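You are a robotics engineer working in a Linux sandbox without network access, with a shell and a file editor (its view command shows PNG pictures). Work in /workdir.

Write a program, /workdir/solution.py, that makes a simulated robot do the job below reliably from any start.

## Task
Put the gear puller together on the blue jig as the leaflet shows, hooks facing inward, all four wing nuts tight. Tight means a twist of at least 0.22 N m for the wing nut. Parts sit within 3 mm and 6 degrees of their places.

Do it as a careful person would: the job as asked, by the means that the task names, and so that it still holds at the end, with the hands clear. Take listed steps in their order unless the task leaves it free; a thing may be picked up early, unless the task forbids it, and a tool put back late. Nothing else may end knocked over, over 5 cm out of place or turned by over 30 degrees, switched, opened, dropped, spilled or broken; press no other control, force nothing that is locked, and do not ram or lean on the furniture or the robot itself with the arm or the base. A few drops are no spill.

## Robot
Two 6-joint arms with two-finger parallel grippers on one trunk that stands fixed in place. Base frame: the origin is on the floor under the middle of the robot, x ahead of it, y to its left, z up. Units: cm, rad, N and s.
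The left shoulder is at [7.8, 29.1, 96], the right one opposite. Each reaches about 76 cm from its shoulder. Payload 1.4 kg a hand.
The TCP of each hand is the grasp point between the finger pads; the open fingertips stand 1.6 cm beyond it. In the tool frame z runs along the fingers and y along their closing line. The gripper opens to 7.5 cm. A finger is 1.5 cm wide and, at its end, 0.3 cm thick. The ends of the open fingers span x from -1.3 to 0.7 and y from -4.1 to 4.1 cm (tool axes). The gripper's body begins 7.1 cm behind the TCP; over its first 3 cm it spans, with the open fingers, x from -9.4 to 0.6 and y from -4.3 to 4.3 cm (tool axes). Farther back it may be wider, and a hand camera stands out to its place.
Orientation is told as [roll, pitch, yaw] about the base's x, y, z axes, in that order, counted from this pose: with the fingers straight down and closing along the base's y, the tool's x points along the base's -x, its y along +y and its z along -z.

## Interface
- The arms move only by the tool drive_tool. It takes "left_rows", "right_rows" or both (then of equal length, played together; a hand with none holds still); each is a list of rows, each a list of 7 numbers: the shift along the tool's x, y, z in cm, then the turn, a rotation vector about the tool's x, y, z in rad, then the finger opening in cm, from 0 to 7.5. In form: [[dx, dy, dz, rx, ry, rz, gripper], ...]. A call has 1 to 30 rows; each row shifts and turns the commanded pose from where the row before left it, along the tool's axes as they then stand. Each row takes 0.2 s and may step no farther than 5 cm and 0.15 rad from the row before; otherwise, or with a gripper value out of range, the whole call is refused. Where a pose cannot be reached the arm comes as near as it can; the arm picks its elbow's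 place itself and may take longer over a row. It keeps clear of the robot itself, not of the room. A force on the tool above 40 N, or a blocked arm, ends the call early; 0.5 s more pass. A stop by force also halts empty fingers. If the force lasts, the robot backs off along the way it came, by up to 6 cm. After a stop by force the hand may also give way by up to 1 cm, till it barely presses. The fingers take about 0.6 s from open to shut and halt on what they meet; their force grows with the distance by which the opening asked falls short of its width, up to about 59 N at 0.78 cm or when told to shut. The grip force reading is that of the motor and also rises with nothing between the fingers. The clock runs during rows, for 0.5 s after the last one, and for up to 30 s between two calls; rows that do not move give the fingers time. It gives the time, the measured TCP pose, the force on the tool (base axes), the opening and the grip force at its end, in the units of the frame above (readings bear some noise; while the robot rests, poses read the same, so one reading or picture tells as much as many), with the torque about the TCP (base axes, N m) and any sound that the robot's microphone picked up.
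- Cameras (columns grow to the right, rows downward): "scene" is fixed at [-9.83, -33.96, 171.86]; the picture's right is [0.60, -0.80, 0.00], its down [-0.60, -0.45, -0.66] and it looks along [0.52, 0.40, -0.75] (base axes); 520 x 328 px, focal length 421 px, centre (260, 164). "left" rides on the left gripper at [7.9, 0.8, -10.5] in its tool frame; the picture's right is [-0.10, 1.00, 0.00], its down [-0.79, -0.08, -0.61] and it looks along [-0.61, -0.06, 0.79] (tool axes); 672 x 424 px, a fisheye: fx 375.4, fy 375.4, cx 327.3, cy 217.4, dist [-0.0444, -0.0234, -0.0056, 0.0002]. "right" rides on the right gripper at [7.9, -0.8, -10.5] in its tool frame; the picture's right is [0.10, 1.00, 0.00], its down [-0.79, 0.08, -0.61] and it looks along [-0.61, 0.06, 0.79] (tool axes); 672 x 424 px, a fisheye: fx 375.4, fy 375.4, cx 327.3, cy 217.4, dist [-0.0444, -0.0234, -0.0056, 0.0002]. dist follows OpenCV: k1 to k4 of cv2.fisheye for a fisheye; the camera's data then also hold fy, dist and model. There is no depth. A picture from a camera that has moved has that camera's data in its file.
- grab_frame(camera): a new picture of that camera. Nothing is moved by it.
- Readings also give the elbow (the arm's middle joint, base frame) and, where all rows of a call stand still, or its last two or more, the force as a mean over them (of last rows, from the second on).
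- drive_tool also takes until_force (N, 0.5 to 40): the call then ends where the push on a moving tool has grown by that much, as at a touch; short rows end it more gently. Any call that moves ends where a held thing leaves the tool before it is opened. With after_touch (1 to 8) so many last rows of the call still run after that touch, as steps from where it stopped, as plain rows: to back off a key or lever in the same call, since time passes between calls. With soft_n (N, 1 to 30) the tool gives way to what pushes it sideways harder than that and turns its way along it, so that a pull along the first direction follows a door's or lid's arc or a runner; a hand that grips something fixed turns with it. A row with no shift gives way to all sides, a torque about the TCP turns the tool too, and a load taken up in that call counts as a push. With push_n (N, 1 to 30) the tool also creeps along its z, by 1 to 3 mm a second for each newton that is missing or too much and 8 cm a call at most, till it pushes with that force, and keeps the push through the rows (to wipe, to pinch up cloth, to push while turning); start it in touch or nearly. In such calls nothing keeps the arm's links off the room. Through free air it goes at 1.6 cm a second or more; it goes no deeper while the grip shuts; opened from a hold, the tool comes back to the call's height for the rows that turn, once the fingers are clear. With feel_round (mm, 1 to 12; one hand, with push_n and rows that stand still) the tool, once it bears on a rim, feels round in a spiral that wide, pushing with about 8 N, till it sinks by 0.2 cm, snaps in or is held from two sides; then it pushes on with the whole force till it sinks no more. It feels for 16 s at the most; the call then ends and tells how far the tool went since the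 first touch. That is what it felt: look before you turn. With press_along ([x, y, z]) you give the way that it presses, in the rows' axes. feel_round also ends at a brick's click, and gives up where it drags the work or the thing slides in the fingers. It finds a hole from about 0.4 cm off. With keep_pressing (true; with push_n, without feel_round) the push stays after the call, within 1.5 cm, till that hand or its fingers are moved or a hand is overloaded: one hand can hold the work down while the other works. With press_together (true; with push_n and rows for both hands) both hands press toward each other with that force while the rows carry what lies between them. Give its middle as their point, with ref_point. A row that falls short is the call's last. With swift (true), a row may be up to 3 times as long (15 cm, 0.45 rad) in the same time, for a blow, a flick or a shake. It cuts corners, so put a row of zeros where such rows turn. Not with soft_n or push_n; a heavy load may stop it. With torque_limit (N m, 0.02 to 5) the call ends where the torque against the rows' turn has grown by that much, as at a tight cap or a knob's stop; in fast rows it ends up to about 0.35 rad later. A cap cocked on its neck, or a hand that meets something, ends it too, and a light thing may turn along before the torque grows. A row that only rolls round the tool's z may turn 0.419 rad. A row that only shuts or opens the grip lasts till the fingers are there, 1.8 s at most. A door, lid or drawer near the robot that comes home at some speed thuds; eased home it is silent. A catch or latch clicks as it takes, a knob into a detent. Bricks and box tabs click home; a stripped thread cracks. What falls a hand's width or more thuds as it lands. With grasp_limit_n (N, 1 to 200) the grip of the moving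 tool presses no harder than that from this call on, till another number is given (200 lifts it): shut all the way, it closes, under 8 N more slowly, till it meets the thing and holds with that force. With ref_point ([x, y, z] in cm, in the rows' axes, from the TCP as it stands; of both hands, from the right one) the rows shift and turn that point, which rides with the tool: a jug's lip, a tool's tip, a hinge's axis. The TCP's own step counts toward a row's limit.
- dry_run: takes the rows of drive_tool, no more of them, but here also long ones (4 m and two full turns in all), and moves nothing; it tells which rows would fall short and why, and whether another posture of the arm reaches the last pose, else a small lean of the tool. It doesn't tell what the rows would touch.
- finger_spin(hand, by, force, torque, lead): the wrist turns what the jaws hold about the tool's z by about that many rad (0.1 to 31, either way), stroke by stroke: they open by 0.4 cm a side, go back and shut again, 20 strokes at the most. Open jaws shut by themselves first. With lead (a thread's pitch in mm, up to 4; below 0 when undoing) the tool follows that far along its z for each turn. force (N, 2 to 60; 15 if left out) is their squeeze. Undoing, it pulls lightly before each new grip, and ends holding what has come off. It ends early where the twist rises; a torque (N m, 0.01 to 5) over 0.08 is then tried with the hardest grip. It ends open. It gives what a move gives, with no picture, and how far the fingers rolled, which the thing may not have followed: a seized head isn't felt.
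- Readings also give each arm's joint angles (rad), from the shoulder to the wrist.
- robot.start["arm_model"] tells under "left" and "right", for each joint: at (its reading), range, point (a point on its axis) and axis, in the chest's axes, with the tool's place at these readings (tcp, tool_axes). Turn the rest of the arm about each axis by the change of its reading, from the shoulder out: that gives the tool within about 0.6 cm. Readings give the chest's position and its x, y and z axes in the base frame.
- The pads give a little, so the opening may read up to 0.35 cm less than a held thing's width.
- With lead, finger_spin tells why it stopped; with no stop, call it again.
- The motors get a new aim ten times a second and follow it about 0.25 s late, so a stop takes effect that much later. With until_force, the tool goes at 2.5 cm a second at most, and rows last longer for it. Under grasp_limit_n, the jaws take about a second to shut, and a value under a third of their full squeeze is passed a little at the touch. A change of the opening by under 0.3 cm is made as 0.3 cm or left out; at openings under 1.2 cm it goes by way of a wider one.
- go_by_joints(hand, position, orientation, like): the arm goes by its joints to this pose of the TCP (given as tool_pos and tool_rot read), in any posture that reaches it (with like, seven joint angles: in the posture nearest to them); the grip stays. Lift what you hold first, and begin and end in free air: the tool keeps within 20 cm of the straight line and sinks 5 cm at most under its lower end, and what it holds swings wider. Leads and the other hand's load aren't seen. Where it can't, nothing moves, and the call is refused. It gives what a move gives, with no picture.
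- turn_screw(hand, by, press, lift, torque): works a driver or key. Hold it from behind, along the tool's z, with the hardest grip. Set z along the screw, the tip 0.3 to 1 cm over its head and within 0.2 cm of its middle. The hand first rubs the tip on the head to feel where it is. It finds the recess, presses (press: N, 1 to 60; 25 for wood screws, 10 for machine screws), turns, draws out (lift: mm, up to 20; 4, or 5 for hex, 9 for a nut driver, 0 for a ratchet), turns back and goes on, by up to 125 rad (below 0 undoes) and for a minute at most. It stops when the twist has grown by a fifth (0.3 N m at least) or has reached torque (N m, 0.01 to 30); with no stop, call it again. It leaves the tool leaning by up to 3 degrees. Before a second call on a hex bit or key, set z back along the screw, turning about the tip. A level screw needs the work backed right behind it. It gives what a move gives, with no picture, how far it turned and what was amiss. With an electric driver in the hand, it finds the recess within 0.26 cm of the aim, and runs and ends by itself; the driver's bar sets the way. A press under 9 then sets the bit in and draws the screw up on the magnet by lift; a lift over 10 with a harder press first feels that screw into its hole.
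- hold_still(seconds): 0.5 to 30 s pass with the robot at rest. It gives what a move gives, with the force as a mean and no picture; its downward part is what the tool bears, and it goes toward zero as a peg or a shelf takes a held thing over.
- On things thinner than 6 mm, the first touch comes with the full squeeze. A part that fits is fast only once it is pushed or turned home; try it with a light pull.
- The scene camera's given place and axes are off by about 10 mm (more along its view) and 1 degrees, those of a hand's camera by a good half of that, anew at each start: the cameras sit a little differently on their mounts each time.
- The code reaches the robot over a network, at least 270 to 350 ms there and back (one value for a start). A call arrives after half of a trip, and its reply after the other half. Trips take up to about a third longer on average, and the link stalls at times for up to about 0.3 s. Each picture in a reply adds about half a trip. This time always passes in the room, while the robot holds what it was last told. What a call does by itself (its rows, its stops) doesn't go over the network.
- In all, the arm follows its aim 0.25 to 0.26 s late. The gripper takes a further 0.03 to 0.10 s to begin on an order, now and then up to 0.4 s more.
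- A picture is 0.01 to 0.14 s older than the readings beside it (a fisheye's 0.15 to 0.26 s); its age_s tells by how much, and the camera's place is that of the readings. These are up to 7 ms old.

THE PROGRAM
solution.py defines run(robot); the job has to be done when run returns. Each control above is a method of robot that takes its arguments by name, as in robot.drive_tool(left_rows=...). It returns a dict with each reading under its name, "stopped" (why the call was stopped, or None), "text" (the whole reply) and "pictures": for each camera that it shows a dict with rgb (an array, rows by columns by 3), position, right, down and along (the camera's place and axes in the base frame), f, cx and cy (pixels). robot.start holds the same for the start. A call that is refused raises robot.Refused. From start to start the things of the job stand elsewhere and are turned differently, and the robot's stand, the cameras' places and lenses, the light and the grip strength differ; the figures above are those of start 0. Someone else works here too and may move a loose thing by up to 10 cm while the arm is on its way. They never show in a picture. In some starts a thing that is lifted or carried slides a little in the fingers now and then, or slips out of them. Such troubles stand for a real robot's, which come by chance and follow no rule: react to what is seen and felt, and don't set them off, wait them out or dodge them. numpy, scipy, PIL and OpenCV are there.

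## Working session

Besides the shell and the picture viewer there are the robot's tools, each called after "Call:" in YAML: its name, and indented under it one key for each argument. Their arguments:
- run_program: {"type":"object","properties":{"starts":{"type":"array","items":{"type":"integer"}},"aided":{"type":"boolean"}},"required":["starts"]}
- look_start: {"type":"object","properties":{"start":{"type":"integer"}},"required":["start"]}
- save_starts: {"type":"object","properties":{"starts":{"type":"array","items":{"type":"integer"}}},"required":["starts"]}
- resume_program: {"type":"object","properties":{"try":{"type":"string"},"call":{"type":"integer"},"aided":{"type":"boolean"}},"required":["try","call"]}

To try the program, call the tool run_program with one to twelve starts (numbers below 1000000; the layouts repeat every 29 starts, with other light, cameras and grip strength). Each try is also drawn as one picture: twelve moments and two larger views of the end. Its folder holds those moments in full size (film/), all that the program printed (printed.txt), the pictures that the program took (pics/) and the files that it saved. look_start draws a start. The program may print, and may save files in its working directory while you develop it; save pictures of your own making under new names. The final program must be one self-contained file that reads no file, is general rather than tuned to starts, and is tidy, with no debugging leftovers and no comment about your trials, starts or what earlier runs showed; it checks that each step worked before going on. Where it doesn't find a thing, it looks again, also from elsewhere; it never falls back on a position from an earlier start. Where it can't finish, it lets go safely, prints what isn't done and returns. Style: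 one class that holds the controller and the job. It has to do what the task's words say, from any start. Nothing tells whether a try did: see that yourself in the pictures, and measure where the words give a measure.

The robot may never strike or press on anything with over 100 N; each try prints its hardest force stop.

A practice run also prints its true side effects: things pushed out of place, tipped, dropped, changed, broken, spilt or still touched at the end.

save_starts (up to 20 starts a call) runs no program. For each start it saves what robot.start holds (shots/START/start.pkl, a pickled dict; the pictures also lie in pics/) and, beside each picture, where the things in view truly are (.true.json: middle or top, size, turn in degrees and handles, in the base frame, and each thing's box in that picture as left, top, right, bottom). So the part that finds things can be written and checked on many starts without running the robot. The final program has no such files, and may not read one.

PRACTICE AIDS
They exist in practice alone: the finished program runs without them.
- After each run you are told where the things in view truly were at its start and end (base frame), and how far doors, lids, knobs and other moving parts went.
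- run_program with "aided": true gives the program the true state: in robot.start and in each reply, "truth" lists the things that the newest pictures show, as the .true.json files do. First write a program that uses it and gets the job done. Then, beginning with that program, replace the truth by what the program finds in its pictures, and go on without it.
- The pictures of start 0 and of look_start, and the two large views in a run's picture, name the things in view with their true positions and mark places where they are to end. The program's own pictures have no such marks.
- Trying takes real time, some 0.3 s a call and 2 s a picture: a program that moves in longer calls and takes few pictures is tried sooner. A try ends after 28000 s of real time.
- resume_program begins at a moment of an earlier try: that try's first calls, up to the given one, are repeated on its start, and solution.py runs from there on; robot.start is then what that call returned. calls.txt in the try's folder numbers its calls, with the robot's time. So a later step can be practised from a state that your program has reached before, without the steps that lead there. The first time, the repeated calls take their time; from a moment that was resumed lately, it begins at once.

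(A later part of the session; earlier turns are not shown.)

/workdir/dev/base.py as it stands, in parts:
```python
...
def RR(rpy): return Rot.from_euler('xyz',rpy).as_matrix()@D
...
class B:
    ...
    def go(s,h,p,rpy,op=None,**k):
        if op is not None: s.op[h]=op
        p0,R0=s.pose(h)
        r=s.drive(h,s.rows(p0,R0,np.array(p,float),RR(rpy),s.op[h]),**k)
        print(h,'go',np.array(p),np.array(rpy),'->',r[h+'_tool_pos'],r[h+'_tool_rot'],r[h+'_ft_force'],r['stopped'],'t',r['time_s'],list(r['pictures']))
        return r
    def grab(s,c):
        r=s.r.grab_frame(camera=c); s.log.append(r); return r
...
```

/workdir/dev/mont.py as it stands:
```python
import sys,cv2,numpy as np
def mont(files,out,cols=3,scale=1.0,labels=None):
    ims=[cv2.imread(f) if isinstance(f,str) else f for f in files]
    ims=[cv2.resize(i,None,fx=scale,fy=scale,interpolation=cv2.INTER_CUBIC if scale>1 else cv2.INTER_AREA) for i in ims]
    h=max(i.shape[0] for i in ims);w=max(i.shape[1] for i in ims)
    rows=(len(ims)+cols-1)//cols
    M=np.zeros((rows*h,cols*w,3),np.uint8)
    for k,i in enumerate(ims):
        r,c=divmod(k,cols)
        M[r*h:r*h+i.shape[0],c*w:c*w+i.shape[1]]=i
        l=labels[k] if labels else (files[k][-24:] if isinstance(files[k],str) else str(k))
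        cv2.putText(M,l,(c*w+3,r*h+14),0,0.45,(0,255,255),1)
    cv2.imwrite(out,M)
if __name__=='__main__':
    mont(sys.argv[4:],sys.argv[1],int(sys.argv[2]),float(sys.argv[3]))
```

Call:
run_program:
  starts: [0]
  aided: true

```text
start 0: the program ran to its end; ended at 28 s after 25 calls; force stops 0; side effects: none; picture: runs/003_start0/film.png
truly, at the start (base frame, cm): puller yoke middle [57.0, 56.4, 76.6], turned -27.0 degrees; puller jaw middle [37.2, 49.9, 75.5], turned 175.0 degrees; puller jaw middle [25.2, 32.3, 74.6], turned 3.0 degrees; link bolt middle [32.0, 11.3, 76.0], turned 89.0 degrees; puller link middle [53.4, -8.3, 75.9], turned 0.0 degrees; brass washer middle [37.8, -8.3, 75.8], turned -90.0 degrees; link bolt middle [46.2, -2.3, 76.0], turned 155.0 degrees; puller link middle [53.4, -14.1, 75.9], turned 0.0 degrees; brass washer middle [37.8, -14.1, 75.8], turned -90.0 degrees; link bolt middle [66.5, -22.9, 76.0], turned 145.0 degrees; puller link middle [53.4, -19.9, 75.9], turned 0.0 degrees; brass washer middle [37.8, -19.9, 75.8], turned -90.0 degrees; link bolt middle [62.7, -2.7, 76.0], turned -11.0 degrees; puller link middle [53.4, -25.7, 75.9], turned 0.0 degrees; brass washer middle [37.8, -25.7, 75.8], turned -90.0 degrees; wing nut middle [33.5, 27.0, 75.1], turned 146.0 degrees
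truly, at the end (base frame, cm): puller yoke middle [57.0, 56.4, 76.6], turned -27.0 degrees; puller jaw middle [37.2, 49.9, 75.5], turned 175.0 degrees; puller jaw middle [25.2, 32.3, 74.6], turned 3.0 degrees; link bolt middle [32.0, 11.3, 76.0], turned 89.0 degrees; puller link middle [53.4, -8.3, 75.9], turned 0.0 degrees; brass washer middle [37.8, -8.3, 75.8], turned -90.0 degrees; link bolt middle [46.2, -2.3, 76.0], turned 155.0 degrees; puller link middle [53.4, -14.1, 75.9], turned 0.0 degrees; brass washer middle [37.8, -14.1, 75.8], turned -90.0 degrees; link bolt middle [66.5, -22.9, 76.0], turned 145.0 degrees; puller link middle [53.4, -19.9, 75.9], turned 0.0 degrees; brass washer middle [37.8, -19.9, 75.8], turned -90.0 degrees; link bolt middle [62.7, -2.7, 76.0], turned -11.0 degrees; puller link middle [53.4, -25.7, 75.9], turned 0.0 degrees; brass washer middle [37.8, -25.7, 75.8], turned -90.0 degrees; wing nut middle [33.5, 27.0, 75.1], turned 146.0 degrees
elbow: [19.61, 24.52, 119.19]
left hand out of reach, approached as far as the arm can: row 4 (row 4: joint 4 at its end (1 is at the shoulder); short by 1.1 cm and 0.0 rad)
right_tool_pos: [28.42, -42.04, 96.44]
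right_tool_rot: [0.007, 0.03, -0.014]
right_ft_force: [-0.2, -0.2, 1.3]
right_moment: [-0.01, 0.03, -0.01]
right_opening: 7.49
right_finger_force: 0.1
right_joint angles: [-0.421, 0.113, 0.0, 1.772, 1.286, 1.576, -0.407]
right_elbow: [10.6, -32.0, 122.19]
left joints allow a turn about the tool's z of: [2.443, -1.745]
chest position: [0.01, 0.0, 96.0]
chest axes: [[1.0, 0.0, 0.0], [0.0, 1.0, 0.0], [0.0, 0.0, 1.0]]
dict_keys(['stopped', 'text', 'time_s', 'left_tool_pos', 'left_tool_rot', 'left_ft_force', 'left_moment', 'left_opening', 'left_finger_force', 'left_joint angles', 'left_elbow', 'left hand out of reach, approached as far as the arm can', 'right_tool_pos', 'right_tool_rot', 'right_ft_force', 'right_moment', 'right_opening', 'right_finger_force', 'right_joint angles', 'right_elbow', "left joints allow a turn about the tool's z of", 'chest position', 'chest axes', 'truth', 'pictures'])
[38.5, 14.94, 100.31] [-0.014, -0.016, 0.007] 2.6
[38.51, 14.94, 100.32] [-0.014, -0.016, 0.007] 3.8
[38.52, 14.94, 100.32] [-0.016, -0.016, 0.007] 4.8
taken
dict_keys(['stopped', 'text', 'taken', 'truth', 'pictures'])
left go [50 10 95] [ 0.  -0.3  0. ] -> [49.21, 10.43, 94.83] [0.005, -0.264, -0.023] [-5.5, 2.9, -2.4] None t 7.5 []
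left go [56 10 93] [ 0.   -0.45  0.  ] -> [55.46, 9.34, 93.34] [-0.009, -0.443, 0.012] [-9.2, 3.7, -2.2] None t 9.5 []
left go [58 18 91] [ 0.   -0.45  0.  ] -> [59.04, 18.41, 89.92] [0.03, -0.456, 0.016] [7.6, -2.0, 1.8] None t 11.7 []
left go [58  2 91] [ 0.   -0.45  0.  ] -> [58.95, 7.67, 93.26] [-0.038, -0.527, -0.026] [-3.9, 2.0, 0.2] None t 13.9 []
left go [58  2 85] [ 0.   -0.45  0.  ] -> [57.26, 5.51, 88.17] [0.005, -0.443, -0.019] [-1.1, 1.1, 1.4] None t 16.1 []
left go [58 18 85] [ 0.   -0.45  0.  ] -> [57.19, 18.44, 82.27] [0.035, -0.403, 0.033] [7.4, -1.8, -0.1] None t 18.6 []
left go [42 14 92] [0.  0.4 0. ] -> [48.7, 16.09, 90.41] [-0.005, 0.003, -0.025] [-8.6, 2.0, -2.2] None t 21.1 []
left go [42 14 85] [0.  0.3 0. ] -> [41.75, 13.87, 85.72] [-0.011, 0.295, -0.004] [-0.3, 1.2, 1.7] None t 23.2 []
left go [42 20 83] [0. 0. 0.] -> [40.7, 19.37, 81.44] [0.002, 0.082, 0.028] [5.3, -2.2, -0.4] None t 25.5 []
left go [42  8 83] [0. 0. 0.] -> [42.48, 7.85, 84.25] [-0.026, -0.061, -0.038] [-5.0, 2.6, -0.3] None t 27.7 []
```

```bash
cd /workdir; ls runs/003_start0 runs/003_start0/*/; cat runs/003_start0/printed.txt | cut -c1-1500 | head -30; cat runs/003_start0/calls.txt | cut -c1-200
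```

```text
runs/003_start0:
calls.txt
film
film.png
log.pkl
pics
printed.txt
solution.py

runs/003_start0/film/:
00_0s.png
01_0s.png
02_5s.png
03_5s.png
04_12s.png
05_12s.png
06_19s.png
07_19s.png
08_24s.png
09_24s.png
10_28s.png
11_28s.png

runs/003_start0/pics/:
000_left.json
000_left.png
000_right.json
000_right.png
000_scene.json
000_scene.png
005_left.json
005_left.png
008_left.json
008_left.png
010_left.json
010_left.png
013_left.json
013_left.png
015_left.json
015_left.png
017_left.json
017_left.png
020_left.json
020_left.png
022_left.json
022_left.png
024_left.json
024_left.png
027_left.json
027_left.png
029_left.json
029_left.png
[('puller yoke', [57.0, 56.4, 76.6]), ('puller jaw', [37.2, 49.9, 75.5]), ('puller jaw', [25.2, 32.3, 74.6]), ('link bolt', [32.0, 11.3, 76.0]), ('puller link', [53.4, -8.3, 75.9]), ('brass washer', [37.8, -8.3, 75.8]), ('link bolt', [46.2, -2.3, 76.0]), ('puller link', [53.4, -14.1, 75.9]), ('brass washer', [37.8, -14.1, 75.8]), ('link bolt', [66.5, -22.9, 76.0]), ('puller link', [53.4, -19.9, 75.9]), ('brass washer', [37.8, -19.9, 75.8]), ('link bolt', [62.7, -2.7, 76.0]), ('puller link', [53.4, -25.7, 75.9]), ('brass washer', [37.8, -25.7, 75.8]), ('wing nut', [33.5, 27.0, 75.1])]
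['Refused', '__class__', '__delattr__', '__dict__', '__dir__', '__doc__', '__eq__', '__firstlineno__', '__format__', '__ge__', '__getattr__', '__getattribute__', '__getstate__', '__gt__', '__hash__', '__init__', '__init_subclass__', '__le__', '__lt__', '__module__', '__ne__', '__new__', '__reduce__', '__reduce_ex__', '__repr__', '__setattr__', '__sizeof__', '__static_attributes__', '__str__', '__subclasshook__', '__weakref__', '_answer', '_n', 'start']
left go [ 45  14 100] [0 0 0] -> [38.69, 14.83, 100.24] [-0.017, -0.025, 0.008] [-6.4, 1.8, -3.7] None t 1.5 []
time_s: 1.5
left_tool_pos: [38.69, 14.83, 100.24]
left_tool_rot: [-0.017, -0.025, 0.008]
left_ft_force: [-6.4, 1.8, -3.7]
left_moment: [-0.02, -0.04, 0.04]
left_opening: 7.49
left_finger_force: 0.1
left_joint angles: [0.384, 0.501, 0.0, 1.103, 1.51, 1.564, 0.393]
left_elbow: [19.61, 24.52, 119.19]
left hand out of reach, approached as far as the arm can: row 4 (row 4: joint 4 at its end (1 is at the shoulder); short by 1.1 cm and 0.0 rad)
right_tool_pos: [28.42, -42.04, 96.44]
right_tool_rot: [0.007, 0.03, -0.014]
right_ft_force: [-0.2, -0.2, 1.3]
right_moment: [-0.01, 0.03, -0.01]
right_opening: 7.49
right_finger_force: 0.1
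right_joint angles: [-0.421, 0.113, 0.0, 1.772, 1.286, 1.576, -0.407]
right_elbow: [10.6, -32.0, 122.19]
left joints allow a turn about the tool's z of: [2.443, -1.745]
chest position: [0.01, 0.0, 96.0]
chest axes: [[1.0, 0.0, 0.0], [0.0, 1.0, 0.0], [0.0, 0.0, 1.0]]
dict_keys(['stopped', 'text', 'time_s', 'left_tool_pos', 'left_tool_rot', 'left_ft_force', 'left_moment', 'left_opening', 'left_finger_force', 'left_joint angles', 'left_elbow', 'left hand out of reach, approached as far as the arm can', 'right_tool_pos', 'right_tool_rot', 'right_ft_force', 'right_moment', 'right_opening', 'right_finger_force', 'right_joint angles', 'right_elbow', "left joints allow a turn about the tool's z of", 'chest position', 'chest axes', 'truth', 'pictures'])
[38.5, 14.94, 100.31] [-0.014, -0.016, 0.007] 2.6
[38.51, 14.94, 100.32] [-0.014, -0.016, 0.007] 3.8
[38.52, 14.94, 100.32] [-0.016, -0.016, 0.007] 4.8
taken
dict_keys(['stopped', 'text', 'taken', 'truth', 'pictures'])
1 1.5 s drive_tool
2 2.6 s drive_tool
3 3.8 s drive_tool
4 4.8 s drive_tool
5 5.2 s grab_frame
6 7.5 s drive_tool
7 7.8 s grab_frame
8 9.5 s drive_tool
9 9.9 s grab_frame
10 11.7 s drive_tool
11 12.1 s grab_frame
12 13.9 s drive_tool
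13 14.3 s grab_frame
14 16.1 s drive_tool
15 16.5 s grab_frame
16 18.6 s drive_tool
17 19.0 s grab_frame
18 21.1 s drive_tool
19 21.4 s grab_frame
20 23.2 s drive_tool
21 23.6 s grab_frame
22 25.5 s drive_tool
23 25.9 s grab_frame
24 27.7 s drive_tool
25 28.1 s grab_frame
```

View /workdir/runs/003_start0/film.png

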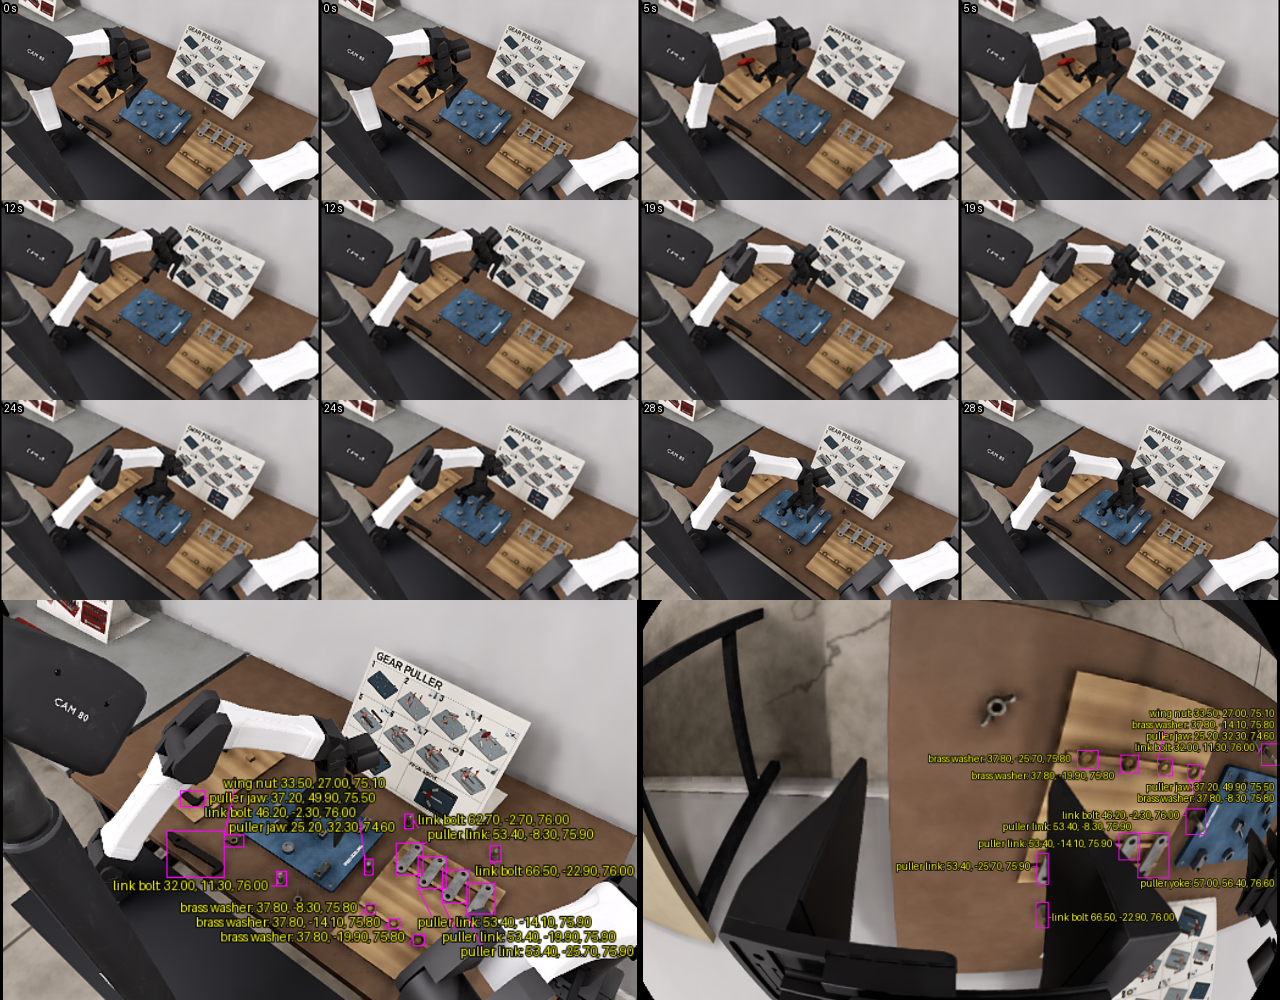

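```bash
cd /workdir; python3 -c "
import cv2,sys
sys.path.insert(0,'dev')
from mont import mont
P='runs/003_start0/pics/'
ims=[cv2.rotate(cv2.imread(P+f'{i:03d}_left.png'),cv2.ROTATE_180) for i in (10,13,15,17,20,22,24,27,29)]
mont(ims,'tmp/a.png',3,0.9)
"
```

```text
(no output)
```

View /workdir/tmp/a.png

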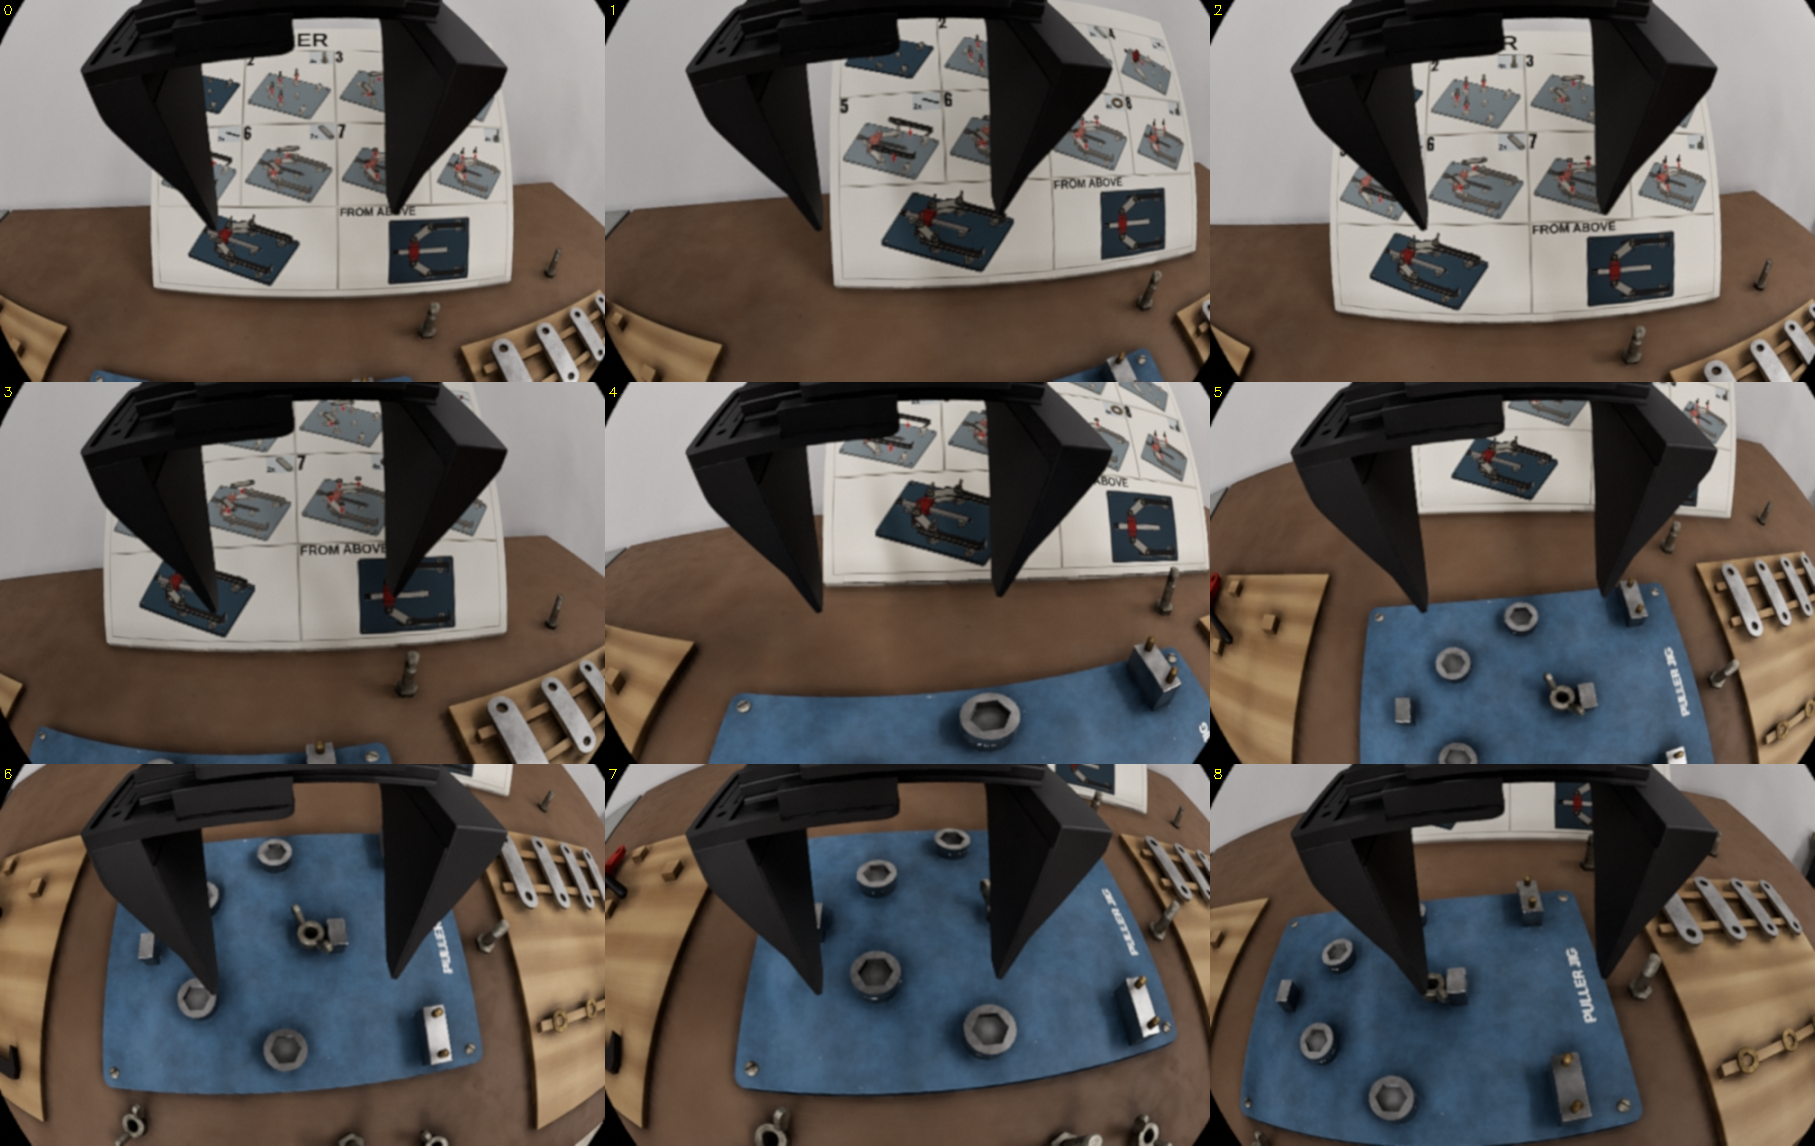

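```bash
cd /workdir; cat > dev/geo.py <<'E'
import numpy as np, cv2, json
from scipy.spatial.transform import Rotation as Rot
np.set_printoptions(precision=2,suppress=True,linewidth=200)
def loadpic(p):
    j=json.load(open(p.replace('.png','.json'))); j['rgb']=cv2.imread(p)[:,:,::-1].copy(); return j
def camR(c): 
    M=np.array([c['right'],c['down'],c['along']]).T
    u,s,v=np.linalg.svd(M); return u@v
def proj(c,P):
    q=(np.asarray(P,float)-np.array(c['position']))@camR(c)
    if 'dist' in c:
        r=np.hypot(q[...,0],q[...,1])+1e-12; th=np.arctan2(r,q[...,2]); k=c['dist']; t2=th*th
        td=th*(1+t2*(k[0]+t2*(k[1]+t2*(k[2]+t2*k[3]))))
        return np.stack([c['cx']+c['f']*td*q[...,0]/r,c['cy']+c['fy']*td*q[...,1]/r],-1)
    return np.stack([c['cx']+c['f']*q[...,0]/q[...,2],c['cy']+c['f']*q[...,1]/q[...,2]],-1)
def ray(c,uv):
    uv=np.asarray(uv,float); x=(uv[...,0]-c['cx'])/c['f']; y=(uv[...,1]-c['cy'])/c.get('fy',c['f'])
    if 'dist' in c:
        td=np.hypot(x,y)+1e-12; th=td.copy(); k=c['dist']
        for _ in range(20):
            t2=th*th; th=td/(1+t2*(k[0]+t2*(k[1]+t2*(k[2]+t2*k[3]))))
        q=np.stack([np.sin(th)*x/td,np.sin(th)*y/td,np.cos(th)],-1)
    else:
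        q=np.stack([x,y,np.ones_like(x)],-1); q/=np.linalg.norm(q,axis=-1,keepdims=True)
    return q@camR(c).T
def onz(c,uv,z):
    d=ray(c,uv); p=np.array(c['position']); return p+d*((z-p[2])/d[...,2])[...,None]
def tri(cs,uvs):
    A=np.zeros((3,3));b=np.zeros(3)
    for c,uv in zip(cs,uvs):
        d=ray(c,uv);M=np.eye(3)-np.outer(d,d);A+=M;b+=M@np.array(c['position'])
    return np.linalg.solve(A,b)
E
python3 -c "
import sys;sys.path.insert(0,'dev')
from geo import *
c=loadpic('shots/0/pics/000_scene.png')
a,b=onz(c,[[271,127],[379,196]],74.3);print(a,b)
for uv,y in (([306,39],a[1]),([433,101],b[1])):
    d=ray(c,uv);p=np.array(c['position']);print(p+d*(y-p[1])/d[1])
"
```

```text
[73.39 24.15 74.3 ] [ 68.99 -17.57  74.3 ]
[91.14 24.15 98.6 ]
[ 94.96 -17.57  92.25]
```

```bash
cd /workdir; cat dev/base.py > solution.py; cat >> solution.py <<'E'
def run(robot):
    b=B(robot)
    n=np.array([-0.77,0,0.64]); up=np.array([0.64,0,0.77]); o=np.array([71.5,0,74.])
    b.go('left',[45,18,97],[0,-0.4,0])
    b.go('left',[60,20,100],[0,-0.9,0])
    for s in (25,17,9):
      for y in ((19,9) if s!=17 else (9,19)):
        p=o+up*s+n*7+[0,y,0]
        b.go('left',p,[0,-0.75 if s>10 else -0.5,0]); b.grab('left')
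    b.go('left',[45,25,97],[0,-0.4,0])
    b.go('right',[45,-25,97],[0,-0.4,0])
    b.go('right',[60,-12,100],[0,-0.9,0])
    for s in (25,17,9):
      for y in ((-11,-1) if s!=17 else (-1,-11)):
        p=o+up*s+n*7+[0,y,0]
        b.go('right',p,[0,-0.75 if s>10 else -0.5,0]); b.grab('right')
E
```

```text
(no output)
```

Call:
run_program:
  starts: [0]

```text
start 0: the program ran to its end; ended at 33 s after 29 calls; force stops 0; side effects: none; picture: runs/004_start0/film.png
truly, at the start (base frame, cm): puller yoke middle [57.0, 56.4, 76.6], turned -27.0 degrees; puller jaw middle [37.2, 49.9, 75.5], turned 175.0 degrees; puller jaw middle [25.2, 32.3, 74.6], turned 3.0 degrees; link bolt middle [32.0, 11.3, 76.0], turned 89.0 degrees; puller link middle [53.4, -8.3, 75.9], turned 0.0 degrees; brass washer middle [37.8, -8.3, 75.8], turned -90.0 degrees; link bolt middle [46.2, -2.3, 76.0], turned 155.0 degrees; puller link middle [53.4, -14.1, 75.9], turned 0.0 degrees; brass washer middle [37.8, -14.1, 75.8], turned -90.0 degrees; link bolt middle [66.5, -22.9, 76.0], turned 145.0 degrees; puller link middle [53.4, -19.9, 75.9], turned 0.0 degrees; brass washer middle [37.8, -19.9, 75.8], turned -90.0 degrees; link bolt middle [62.7, -2.7, 76.0], turned -11.0 degrees; puller link middle [53.4, -25.7, 75.9], turned 0.0 degrees; brass washer middle [37.8, -25.7, 75.8], turned -90.0 degrees; wing nut middle [33.5, 27.0, 75.1], turned 146.0 degrees
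truly, at the end (base frame, cm): puller yoke middle [57.0, 56.4, 76.6], turned -27.0 degrees; puller jaw middle [37.2, 49.9, 75.5], turned 175.0 degrees; puller jaw middle [25.2, 32.3, 74.6], turned 3.0 degrees; link bolt middle [32.0, 11.3, 76.0], turned 89.0 degrees; puller link middle [53.4, -8.3, 75.9], turned 0.0 degrees; brass washer middle [37.8, -8.3, 75.8], turned -90.0 degrees; link bolt middle [46.2, -2.3, 76.0], turned 155.0 degrees; puller link middle [53.4, -14.1, 75.9], turned 0.0 degrees; brass washer middle [37.8, -14.1, 75.8], turned -90.0 degrees; link bolt middle [66.5, -22.9, 76.0], turned 145.0 degrees; link bolt middle [62.7, -2.7, 76.0], turned -11.0 degrees; puller link middle [53.4, -25.7, 75.9], turned 0.0 degrees; brass washer middle [37.8, -25.7, 75.8], turned -90.0 degrees; wing nut middle [33.5, 27.0, 75.1], turned 146.0 degrees; wing nut middle [30.5, 5.2, 75.1], turned -144.0 degrees; wing nut middle [47.3, 12.8, 76.1], turned -147.0 degrees
left go [45 18 97] [ 0.  -0.4  0. ] -> [43.34, 18.16, 96.93] [-0.009, -0.354, 0.012] [-5.3, 1.1, -2.7] None t 1.9 []
left go [ 60  20 100] [ 0.  -0.9  0. ] -> [60.04, 19.64, 100.42] [-0.007, -0.897, -0.007] [-5.5, 1.3, -1.9] None t 4.0 []
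left go [82.11 19.   97.73] [ 0.   -0.75  0.  ] -> [69.84, 19.09, 102.35] [-0.023, -0.963, 0.026] [-4.1, -0.3, -0.8] None t 5.5 []
left go [82.11  9.   97.73] [ 0.   -0.75  0.  ] -> [69.34, 19.2, 102.61] [-0.016, -0.948, 0.021] [-2.8, 0.8, 1.0] None t 7.1 []
left go [76.99  9.   91.57] [ 0.   -0.75  0.  ] -> [69.22, 19.23, 101.31] [-0.003, -0.918, 0.01] [-4.0, 1.2, 0.6] None t 9.0 []
left go [76.99 19.   91.57] [ 0.   -0.75  0.  ] -> [69.3, 19.24, 100.95] [-0.002, -0.913, 0.009] [-3.4, -0.1, 0.2] None t 10.7 []
left go [71.87 19.   85.41] [ 0.  -0.5  0. ] -> [69.22, 19.25, 100.51] [0.0, -0.902, 0.007] [0.0, 1.4, 1.5] None t 12.4 []
left go [71.87  9.   85.41] [ 0.  -0.5  0. ] -> [69.07, 19.21, 99.7] [0.009, -0.882, 0.0] [0.5, -0.9, 1.0] None t 14.1 []
left go [45 25 97] [ 0.  -0.4  0. ] -> [45.98, 24.78, 96.15] [0.011, -0.389, -0.002] [4.8, -1.1, 1.2] None t 17.4 []
right go [ 45 -25  97] [ 0.  -0.4  0. ] -> [43.68, -24.66, 96.88] [0.012, -0.365, 0.025] [-3.6, 0.0, -0.3] None t 19.9 []
right go [ 60 -12 100] [ 0.  -0.9  0. ] -> [60.33, -12.8, 100.32] [-0.024, -0.893, 0.016] [-5.9, -2.0, -2.4] None t 22.3 []
right go [ 82.11 -11.    97.73] [ 0.   -0.75  0.  ] -> [67.29, -12.45, 101.53] [-0.005, -0.935, -0.035] [-6.2, -1.8, -2.0] None t 23.9 []
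right go [82.11 -1.   97.73] [ 0.   -0.75  0.  ] -> [67.18, -12.47, 101.59] [-0.007, -0.934, -0.033] [-4.7, -1.0, -0.4] None t 25.5 []
right go [76.99 -1.   91.57] [ 0.   -0.75  0.  ] -> [67.18, -12.47, 101.59] [-0.007, -0.932, -0.033] [-2.0, -0.3, 0.2] None t 27.1 []
right go [ 76.99 -11.    91.57] [ 0.   -0.75  0.  ] -> [67.18, -12.45, 101.57] [-0.007, -0.932, -0.033] [-0.2, 0.1, 0.2] None t 28.8 []
right go [ 71.87 -11.    85.41] [ 0.  -0.5  0. ] -> [67.19, -12.47, 101.49] [-0.007, -0.932, -0.033] [-1.9, -1.0, 0.3] None t 30.4 []
right go [71.87 -1.   85.41] [ 0.  -0.5  0. ] -> [67.27, -12.26, 100.02] [-0.012, -0.904, -0.021] [-3.4, -1.4, -0.8] None t 32.0 []
```

```bash
cd /workdir; ls runs/004_start0/pics/*.png | tr '\n' ' '; cat > dev/kin.py <<'E'
import numpy as np, pickle
from scipy.spatial.transform import Rotation as Rot
def rotm(a,t):
    K=np.array([[0,-a[2],a[1]],[a[2],0,-a[0]],[-a[1],a[0],0]])
    return np.eye(3)+np.sin(t)*K+(1-np.cos(t))*K@K
class Kin:
    def __init__(s,m,chest):
        k=[0,1,3,4,5,6]
        s.at=np.array(m['at'])[k]; s.ax=np.array(m['axis'])[k]; s.ax/=np.linalg.norm(s.ax,axis=1)[:,None]
        s.pt=np.array(m['point'])[k]+chest; s.rng=np.array(m['range'])[k]
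        s.tcp=np.array(m['tcp'])+chest; u,_,v=np.linalg.svd(np.array(m['tool_axes']).T); s.R=u@v
    def fk(s,q,jac=False):
        R=np.eye(3);t=np.zeros(3);A=[];P=[]
        for i in range(6):
            A.append(R@s.ax[i]);P.append(R@s.pt[i]+t)
            r=rotm(s.ax[i],q[i]-s.at[i]); t=t+R@(s.pt[i]-r@s.pt[i]); R=R@r
        p=R@s.tcp+t
        if jac:
            A=np.array(A);P=np.array(P)
            return p,R@s.R,np.vstack([np.cross(A,p-P).T,A.T]),P
        return p,R@s.R
    def ik(s,p,R,q,margin=0.03):
        q=np.array(q,float)
        for it in range(60):
            p0,R0,J,_=s.fk(q,True)
            e=np.r_[p-p0,20*Rot.from_matrix(R@R0.T).as_rotvec()]; J[3:]*=20
            if np.linalg.norm(e)<0.01: return q,True
            dq=np.linalg.solve(J.T@J+1.0*np.eye(6),J.T@e); m=np.abs(dq).max()
            q=np.clip(q+dq*min(1,0.4/m),s.rng[:,0]+margin,s.rng[:,1]-margin)
        return q,False
E
python3 -c "
import sys;sys.path.insert(0,'dev')
from kin import *;from base import *
for st in (0,3,8):
  d=pickle.load(open(f'shots/{st}/start.pkl','rb'))
  for h in ('left','right'):
    K=Kin(d['arm_model'][h],np.array([0,0,96.]))
    p,R,J,P=K.fk(np.array([0,0,np.pi/2,np.pi/2,np.pi/2,0]),True)
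    print(h,p,R.T.round(3).tolist(),P.round(2).tolist(),J[3:].T.round(3).tolist())
d=pickle.load(open(f'shots/0/start.pkl','rb'))
K=Kin(d['arm_model']['left'],np.array([0,0,96.]))
for z in (76,80,84,88,92,96):
  out=[]
  for pit in (0,10,20,30,40,50,60):
    q=K.at; best=None
    for x in np.arange(30,90,1.):
        q2,ok=K.ik(np.array([x,30,z]),RR([0,-np.radians(pit),0]),q,0.08)
        if ok: q=q2;best=x-6
    out.append(best)
  print(z,out)
"
```

```text
runs/004_start0/pics/000_left.png runs/004_start0/pics/000_right.png runs/004_start0/pics/000_scene.png runs/004_start0/pics/005_left.png runs/004_start0/pics/007_left.png runs/004_start0/pics/009_left.png runs/004_start0/pics/012_left.png runs/004_start0/pics/014_left.png runs/004_start0/pics/016_left.png runs/004_start0/pics/023_right.png runs/004_start0/pics/025_right.png runs/004_start0/pics/027_right.png runs/004_start0/pics/029_right.png runs/004_start0/pics/032_right.png runs/004_start0/pics/034_right.png left [ 28.1   30.01 104.37] [[-1.0, -0.0, -0.0], [-0.0, 1.0, 0.0], [0.0, 0.0, -1.0]] [[6.0, 30.0, 91.91], [8.0, 29.99, 96.0], [8.0, 30.0, 122.4], [32.5, 30.0, 128.4], [36.45, 30.0, 121.0], [32.5, 30.0, 117.47]] [[0.0, 0.0, -1.0], [-0.0, 1.0, 0.0], [-0.0, 1.0, -0.0], [-0.0, 1.0, -0.0], [1.0, 0.0, 0.0], [0.0, -0.0, 1.0]]
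right [ 28.1  -30.01 104.37] [[-1.0, 0.0, -0.0], [0.0, 1.0, -0.0], [0.0, -0.0, -1.0]] [[6.0, -30.0, 91.91], [8.0, -29.99, 96.0], [8.0, -30.0, 122.4], [32.51, -30.0, 128.4], [36.45, -30.0, 121.0], [32.5, -30.0, 117.47]] [[0.0, 0.0, 1.0], [0.0, 1.0, 0.0], [0.0, 1.0, -0.0], [0.0, 1.0, -0.0], [-1.0, 0.0, -0.0], [0.0, -0.0, -1.0]]
left [ 28.1   30.   104.38] [[-1.0, 0.0, -0.0], [0.0, 1.0, 0.0], [0.0, 0.0, -1.0]] [[6.0, 30.0, 91.91], [8.0, 30.0, 96.0], [7.99, 30.0, 122.4], [32.5, 29.99, 128.4], [36.45, 30.0, 121.0], [32.49, 30.0, 117.47]] [[0.0, 0.0, -1.0], [0.0, 1.0, 0.0], [0.0, 1.0, -0.0], [0.0, 1.0, 0.0], [1.0, -0.0, 0.0], [-0.0, 0.0, 1.0]]
right [ 28.1  -30.   104.37] [[-1.0, -0.0, 0.0], [-0.0, 1.0, 0.0], [-0.0, 0.0, -1.0]] [[6.0, -30.0, 91.91], [8.0, -30.0, 96.0], [8.0, -30.0, 122.4], [32.5, -30.0, 128.4], [36.45, -30.0, 121.0], [32.5, -30.0, 117.47]] [[0.0, 0.0, 1.0], [-0.0, 1.0, 0.0], [-0.0, 1.0, 0.0], [-0.0, 1.0, -0.0], [-1.0, -0.0, 0.0], [0.0, 0.0, -1.0]]
left [ 28.1   30.   104.37] [[-1.0, -0.0, 0.0], [-0.0, 1.0, 0.0], [-0.0, 0.0, -1.0]] [[6.0, 30.0, 91.91], [8.0, 30.0, 96.0], [8.0, 30.0, 122.39], [32.5, 29.99, 128.39], [36.45, 30.0, 120.99], [32.5, 30.0, 117.47]] [[0.0, 0.0, -1.0], [-0.0, 1.0, 0.0], [-0.0, 1.0, 0.0], [-0.0, 1.0, -0.0], [1.0, -0.0, -0.0], [0.0, -0.0, 1.0]]
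right [ 28.1  -30.   104.37] [[-1.0, -0.0, 0.0], [-0.0, 1.0, 0.0], [-0.0, 0.0, -1.0]] [[6.0, -30.0, 91.91], [8.0, -30.0, 96.0], [8.0, -29.99, 122.4], [32.5, -30.0, 128.41], [36.45, -29.99, 121.0], [32.5, -30.0, 117.47]] [[0.0, 0.0, 1.0], [-0.0, 1.0, 0.0], [-0.0, 1.0, 0.0], [-0.0, 1.0, -0.0], [-1.0, -0.0, 0.0], [-0.0, -0.0, -1.0]]
76 [np.float64(49.0), np.float64(53.0), np.float64(57.0), np.float64(61.0), np.float64(65.0), np.float64(69.0), np.float64(72.0)]
80 [np.float64(48.0), np.float64(52.0), np.float64(57.0), np.float64(61.0), np.float64(65.0), np.float64(69.0), np.float64(72.0)]
84 [np.float64(47.0), np.float64(51.0), np.float64(56.0), np.float64(60.0), np.float64(64.0), np.float64(68.0), np.float64(72.0)]
88 [np.float64(45.0), np.float64(50.0), np.float64(55.0), np.float64(59.0), np.float64(63.0), np.float64(68.0), np.float64(71.0)]
92 [np.float64(42.0), np.float64(48.0), np.float64(53.0), np.float64(58.0), np.float64(62.0), np.float64(67.0), np.float64(70.0)]
96 [np.float64(38.0), np.float64(46.0), np.float64(51.0), np.float64(56.0), np.float64(61.0), np.float64(65.0), np.float64(69.0)]
```

```bash
cd /workdir; cat dev/base.py dev/kin.py > solution.py; cat >> solution.py <<'E'
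def run(robot):
    b=B(robot)
    n=np.array([-0.77,0,0.64]); up=np.array([0.64,0,0.77]); o=np.array([71.5,0,74.])
    K={h:Kin(robot.start['arm_model'][h],np.array([0,0,96.])) for h in ('left','right')}
    def view(h,s,y,pit):
        sh=np.array([6,30 if h=='left' else -30])
        for d in np.arange(5,30,1.):
            p=o+up*s+[0,y,0]+np.array([-0.9,0,0.3])*d
            yaw=np.arctan2(p[1]-sh[1],p[0]-sh[0])*0.5
            q,ok=K[h].ik(p,RR([0,pit,yaw]),K[h].at,0.15)
            if ok and p[2]>80: break
        b.go(h,p,[0,pit,yaw]); b.grab(h)
    b.go('left',[45,18,97],[0,-0.4,0])
    b.go('left',[60,20,100],[0,-0.9,0])
    for s,pit in ((27,-1.1),(17,-0.95),(9,-0.75)):
      for y in ((19,9) if s!=17 else (9,19)): view('left',s,y,pit)
    b.go('left',[45,25,97],[0,-0.4,0])
    b.go('right',[45,-25,97],[0,-0.4,0])
    b.go('right',[60,-12,100],[0,-0.9,0])
    for s,pit in ((27,-1.1),(17,-0.95),(9,-0.75)):
      for y in ((-11,-1) if s!=17 else (-1,-11)): view('right',s,y,pit)
E
```

```text
(no output)
```

Call:
run_program:
  starts: [0]

```text
start 0: the program ran to its end; ended at 40 s after 29 calls; force stops 0; side effects: none; picture: runs/005_start0/film.png
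truly, at the start (base frame, cm): puller yoke middle [57.0, 56.4, 76.6], turned -27.0 degrees; puller jaw middle [37.2, 49.9, 75.5], turned 175.0 degrees; puller jaw middle [25.2, 32.3, 74.6], turned 3.0 degrees; link bolt middle [32.0, 11.3, 76.0], turned 89.0 degrees; puller link middle [53.4, -8.3, 75.9], turned 0.0 degrees; brass washer middle [37.8, -8.3, 75.8], turned -90.0 degrees; link bolt middle [46.2, -2.3, 76.0], turned 155.0 degrees; puller link middle [53.4, -14.1, 75.9], turned 0.0 degrees; brass washer middle [37.8, -14.1, 75.8], turned -90.0 degrees; link bolt middle [66.5, -22.9, 76.0], turned 145.0 degrees; puller link middle [53.4, -19.9, 75.9], turned 0.0 degrees; brass washer middle [37.8, -19.9, 75.8], turned -90.0 degrees; link bolt middle [62.7, -2.7, 76.0], turned -11.0 degrees; puller link middle [53.4, -25.7, 75.9], turned 0.0 degrees; brass washer middle [37.8, -25.7, 75.8], turned -90.0 degrees; wing nut middle [33.5, 27.0, 75.1], turned 146.0 degrees
truly, at the end (base frame, cm): puller yoke middle [57.0, 56.4, 76.6], turned -27.0 degrees; puller jaw middle [37.2, 49.9, 75.5], turned 175.0 degrees; puller jaw middle [25.2, 32.3, 74.6], turned 3.0 degrees; link bolt middle [32.0, 11.3, 76.0], turned 89.0 degrees; puller link middle [53.4, -8.3, 75.9], turned 0.0 degrees; brass washer middle [37.8, -8.3, 75.8], turned -90.0 degrees; link bolt middle [46.2, -2.3, 76.0], turned 155.0 degrees; link bolt middle [66.5, -22.9, 76.0], turned 145.0 degrees; puller link middle [53.4, -19.9, 75.9], turned 0.0 degrees; brass washer middle [37.8, -19.9, 75.8], turned -90.0 degrees; link bolt middle [62.7, -2.7, 76.0], turned -11.0 degrees; puller link middle [53.4, -25.7, 75.9], turned 0.0 degrees; brass washer middle [37.8, -25.7, 75.8], turned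 -90.0 degrees; wing nut middle [33.5, 27.0, 75.1], turned 146.0 degrees; wing nut middle [30.5, 5.2, 75.1], turned -144.0 degrees; wing nut middle [47.3, 12.8, 76.1], turned -147.0 degrees
left go [45 18 97] [ 0.  -0.4  0. ] -> [43.34, 18.16, 96.91] [-0.009, -0.354, 0.008] [-5.4, 1.2, -2.7] None t 1.9 []
left go [ 60  20 100] [ 0.  -0.9  0. ] -> [59.97, 19.66, 100.43] [-0.009, -0.899, -0.002] [-5.5, 1.4, -1.7] None t 4.0 []
left go [74.38 19.   99.59] [ 0.   -1.1  -0.08] -> [75.21, 18.93, 103.78] [-0.009, -1.203, -0.045] [-3.2, -0.6, 0.3] None t 6.0 []
left go [ 71.68   9.   100.49] [ 0.   -1.1  -0.15] -> [71.36, 9.37, 96.14] [0.037, -1.016, -0.227] [-3.9, 1.6, -1.3] None t 8.4 []
left go [71.58  9.   90.69] [ 0.   -0.95 -0.15] -> [71.36, 9.28, 93.06] [-0.012, -0.974, -0.138] [-5.6, 2.8, 0.4] None t 10.5 []
left go [74.28 19.   89.79] [ 0.   -0.95 -0.08] -> [73.57, 19.15, 90.29] [-0.007, -0.942, -0.031] [-5.1, 0.6, 0.5] None t 12.8 []
left go [70.96 19.   83.03] [ 0.   -0.75 -0.08] -> [71.39, 19.0, 82.47] [0.001, -0.768, -0.093] [-6.6, 2.6, 0.8] None t 15.1 []
left go [68.26  9.   83.93] [ 0.   -0.75 -0.16] -> [68.76, 8.47, 84.73] [-0.014, -0.775, -0.195] [-3.3, 0.2, 1.1] None t 17.3 []
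left go [45 25 97] [ 0.  -0.4  0. ] -> [45.58, 24.38, 96.39] [0.032, -0.382, 0.009] [4.6, -0.9, 1.4] None t 21.1 []
right go [ 45 -25  97] [ 0.  -0.4  0. ] -> [43.72, -24.65, 96.86] [0.009, -0.368, 0.019] [-3.1, -0.1, 0.1] None t 23.7 []
right go [ 60 -12 100] [ 0.  -0.9  0. ] -> [60.16, -12.77, 100.25] [-0.023, -0.888, 0.019] [-6.2, -2.2, -2.5] None t 25.9 []
right go [ 72.58 -11.   100.19] [ 0.   -1.1   0.14] -> [73.12, -11.13, 103.14] [0.042, -1.183, 0.047] [-3.7, -1.2, -0.3] None t 28.0 []
right go [ 67.18  -1.   101.99] [ 0.   -1.1   0.22] -> [67.13, -1.24, 97.74] [-0.038, -1.019, 0.288] [1.0, 1.4, -2.1] None t 30.4 []
right go [67.98 -1.   91.89] [ 0.   -0.95  0.22] -> [67.94, -0.6, 95.31] [0.024, -1.007, 0.211] [-2.7, -1.9, -0.3] None t 32.4 []
right go [ 71.58 -11.    90.69] [ 0.   -0.95  0.14] -> [70.68, -11.82, 88.53] [-0.017, -0.897, 0.108] [7.0, 2.2, 0.6] None t 34.7 []
right go [ 69.16 -11.    83.63] [ 0.   -0.75  0.15] -> [70.44, -10.91, 86.15] [0.01, -0.829, 0.135] [-5.5, -1.7, -0.4] None t 36.6 []
right go [64.66 -1.   85.13] [ 0.   -0.75  0.23] -> [63.82, -0.62, 84.28] [0.021, -0.711, 0.267] [-4.0, -2.5, 1.5] None t 39.1 []
```

```bash
cd /workdir; python3 -c "
import cv2,sys,glob
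sys.path.insert(0,'dev')
from mont import mont
fs=sorted(glob.glob('runs/005_start0/pics/0*.png'))[3:]
ims=[cv2.rotate(cv2.imread(f),cv2.ROTATE_180) for f in fs]
mont(ims,'tmp/a.png',3,0.9,[f[-14:] for f in fs])
"
```

```text
(no output)
```

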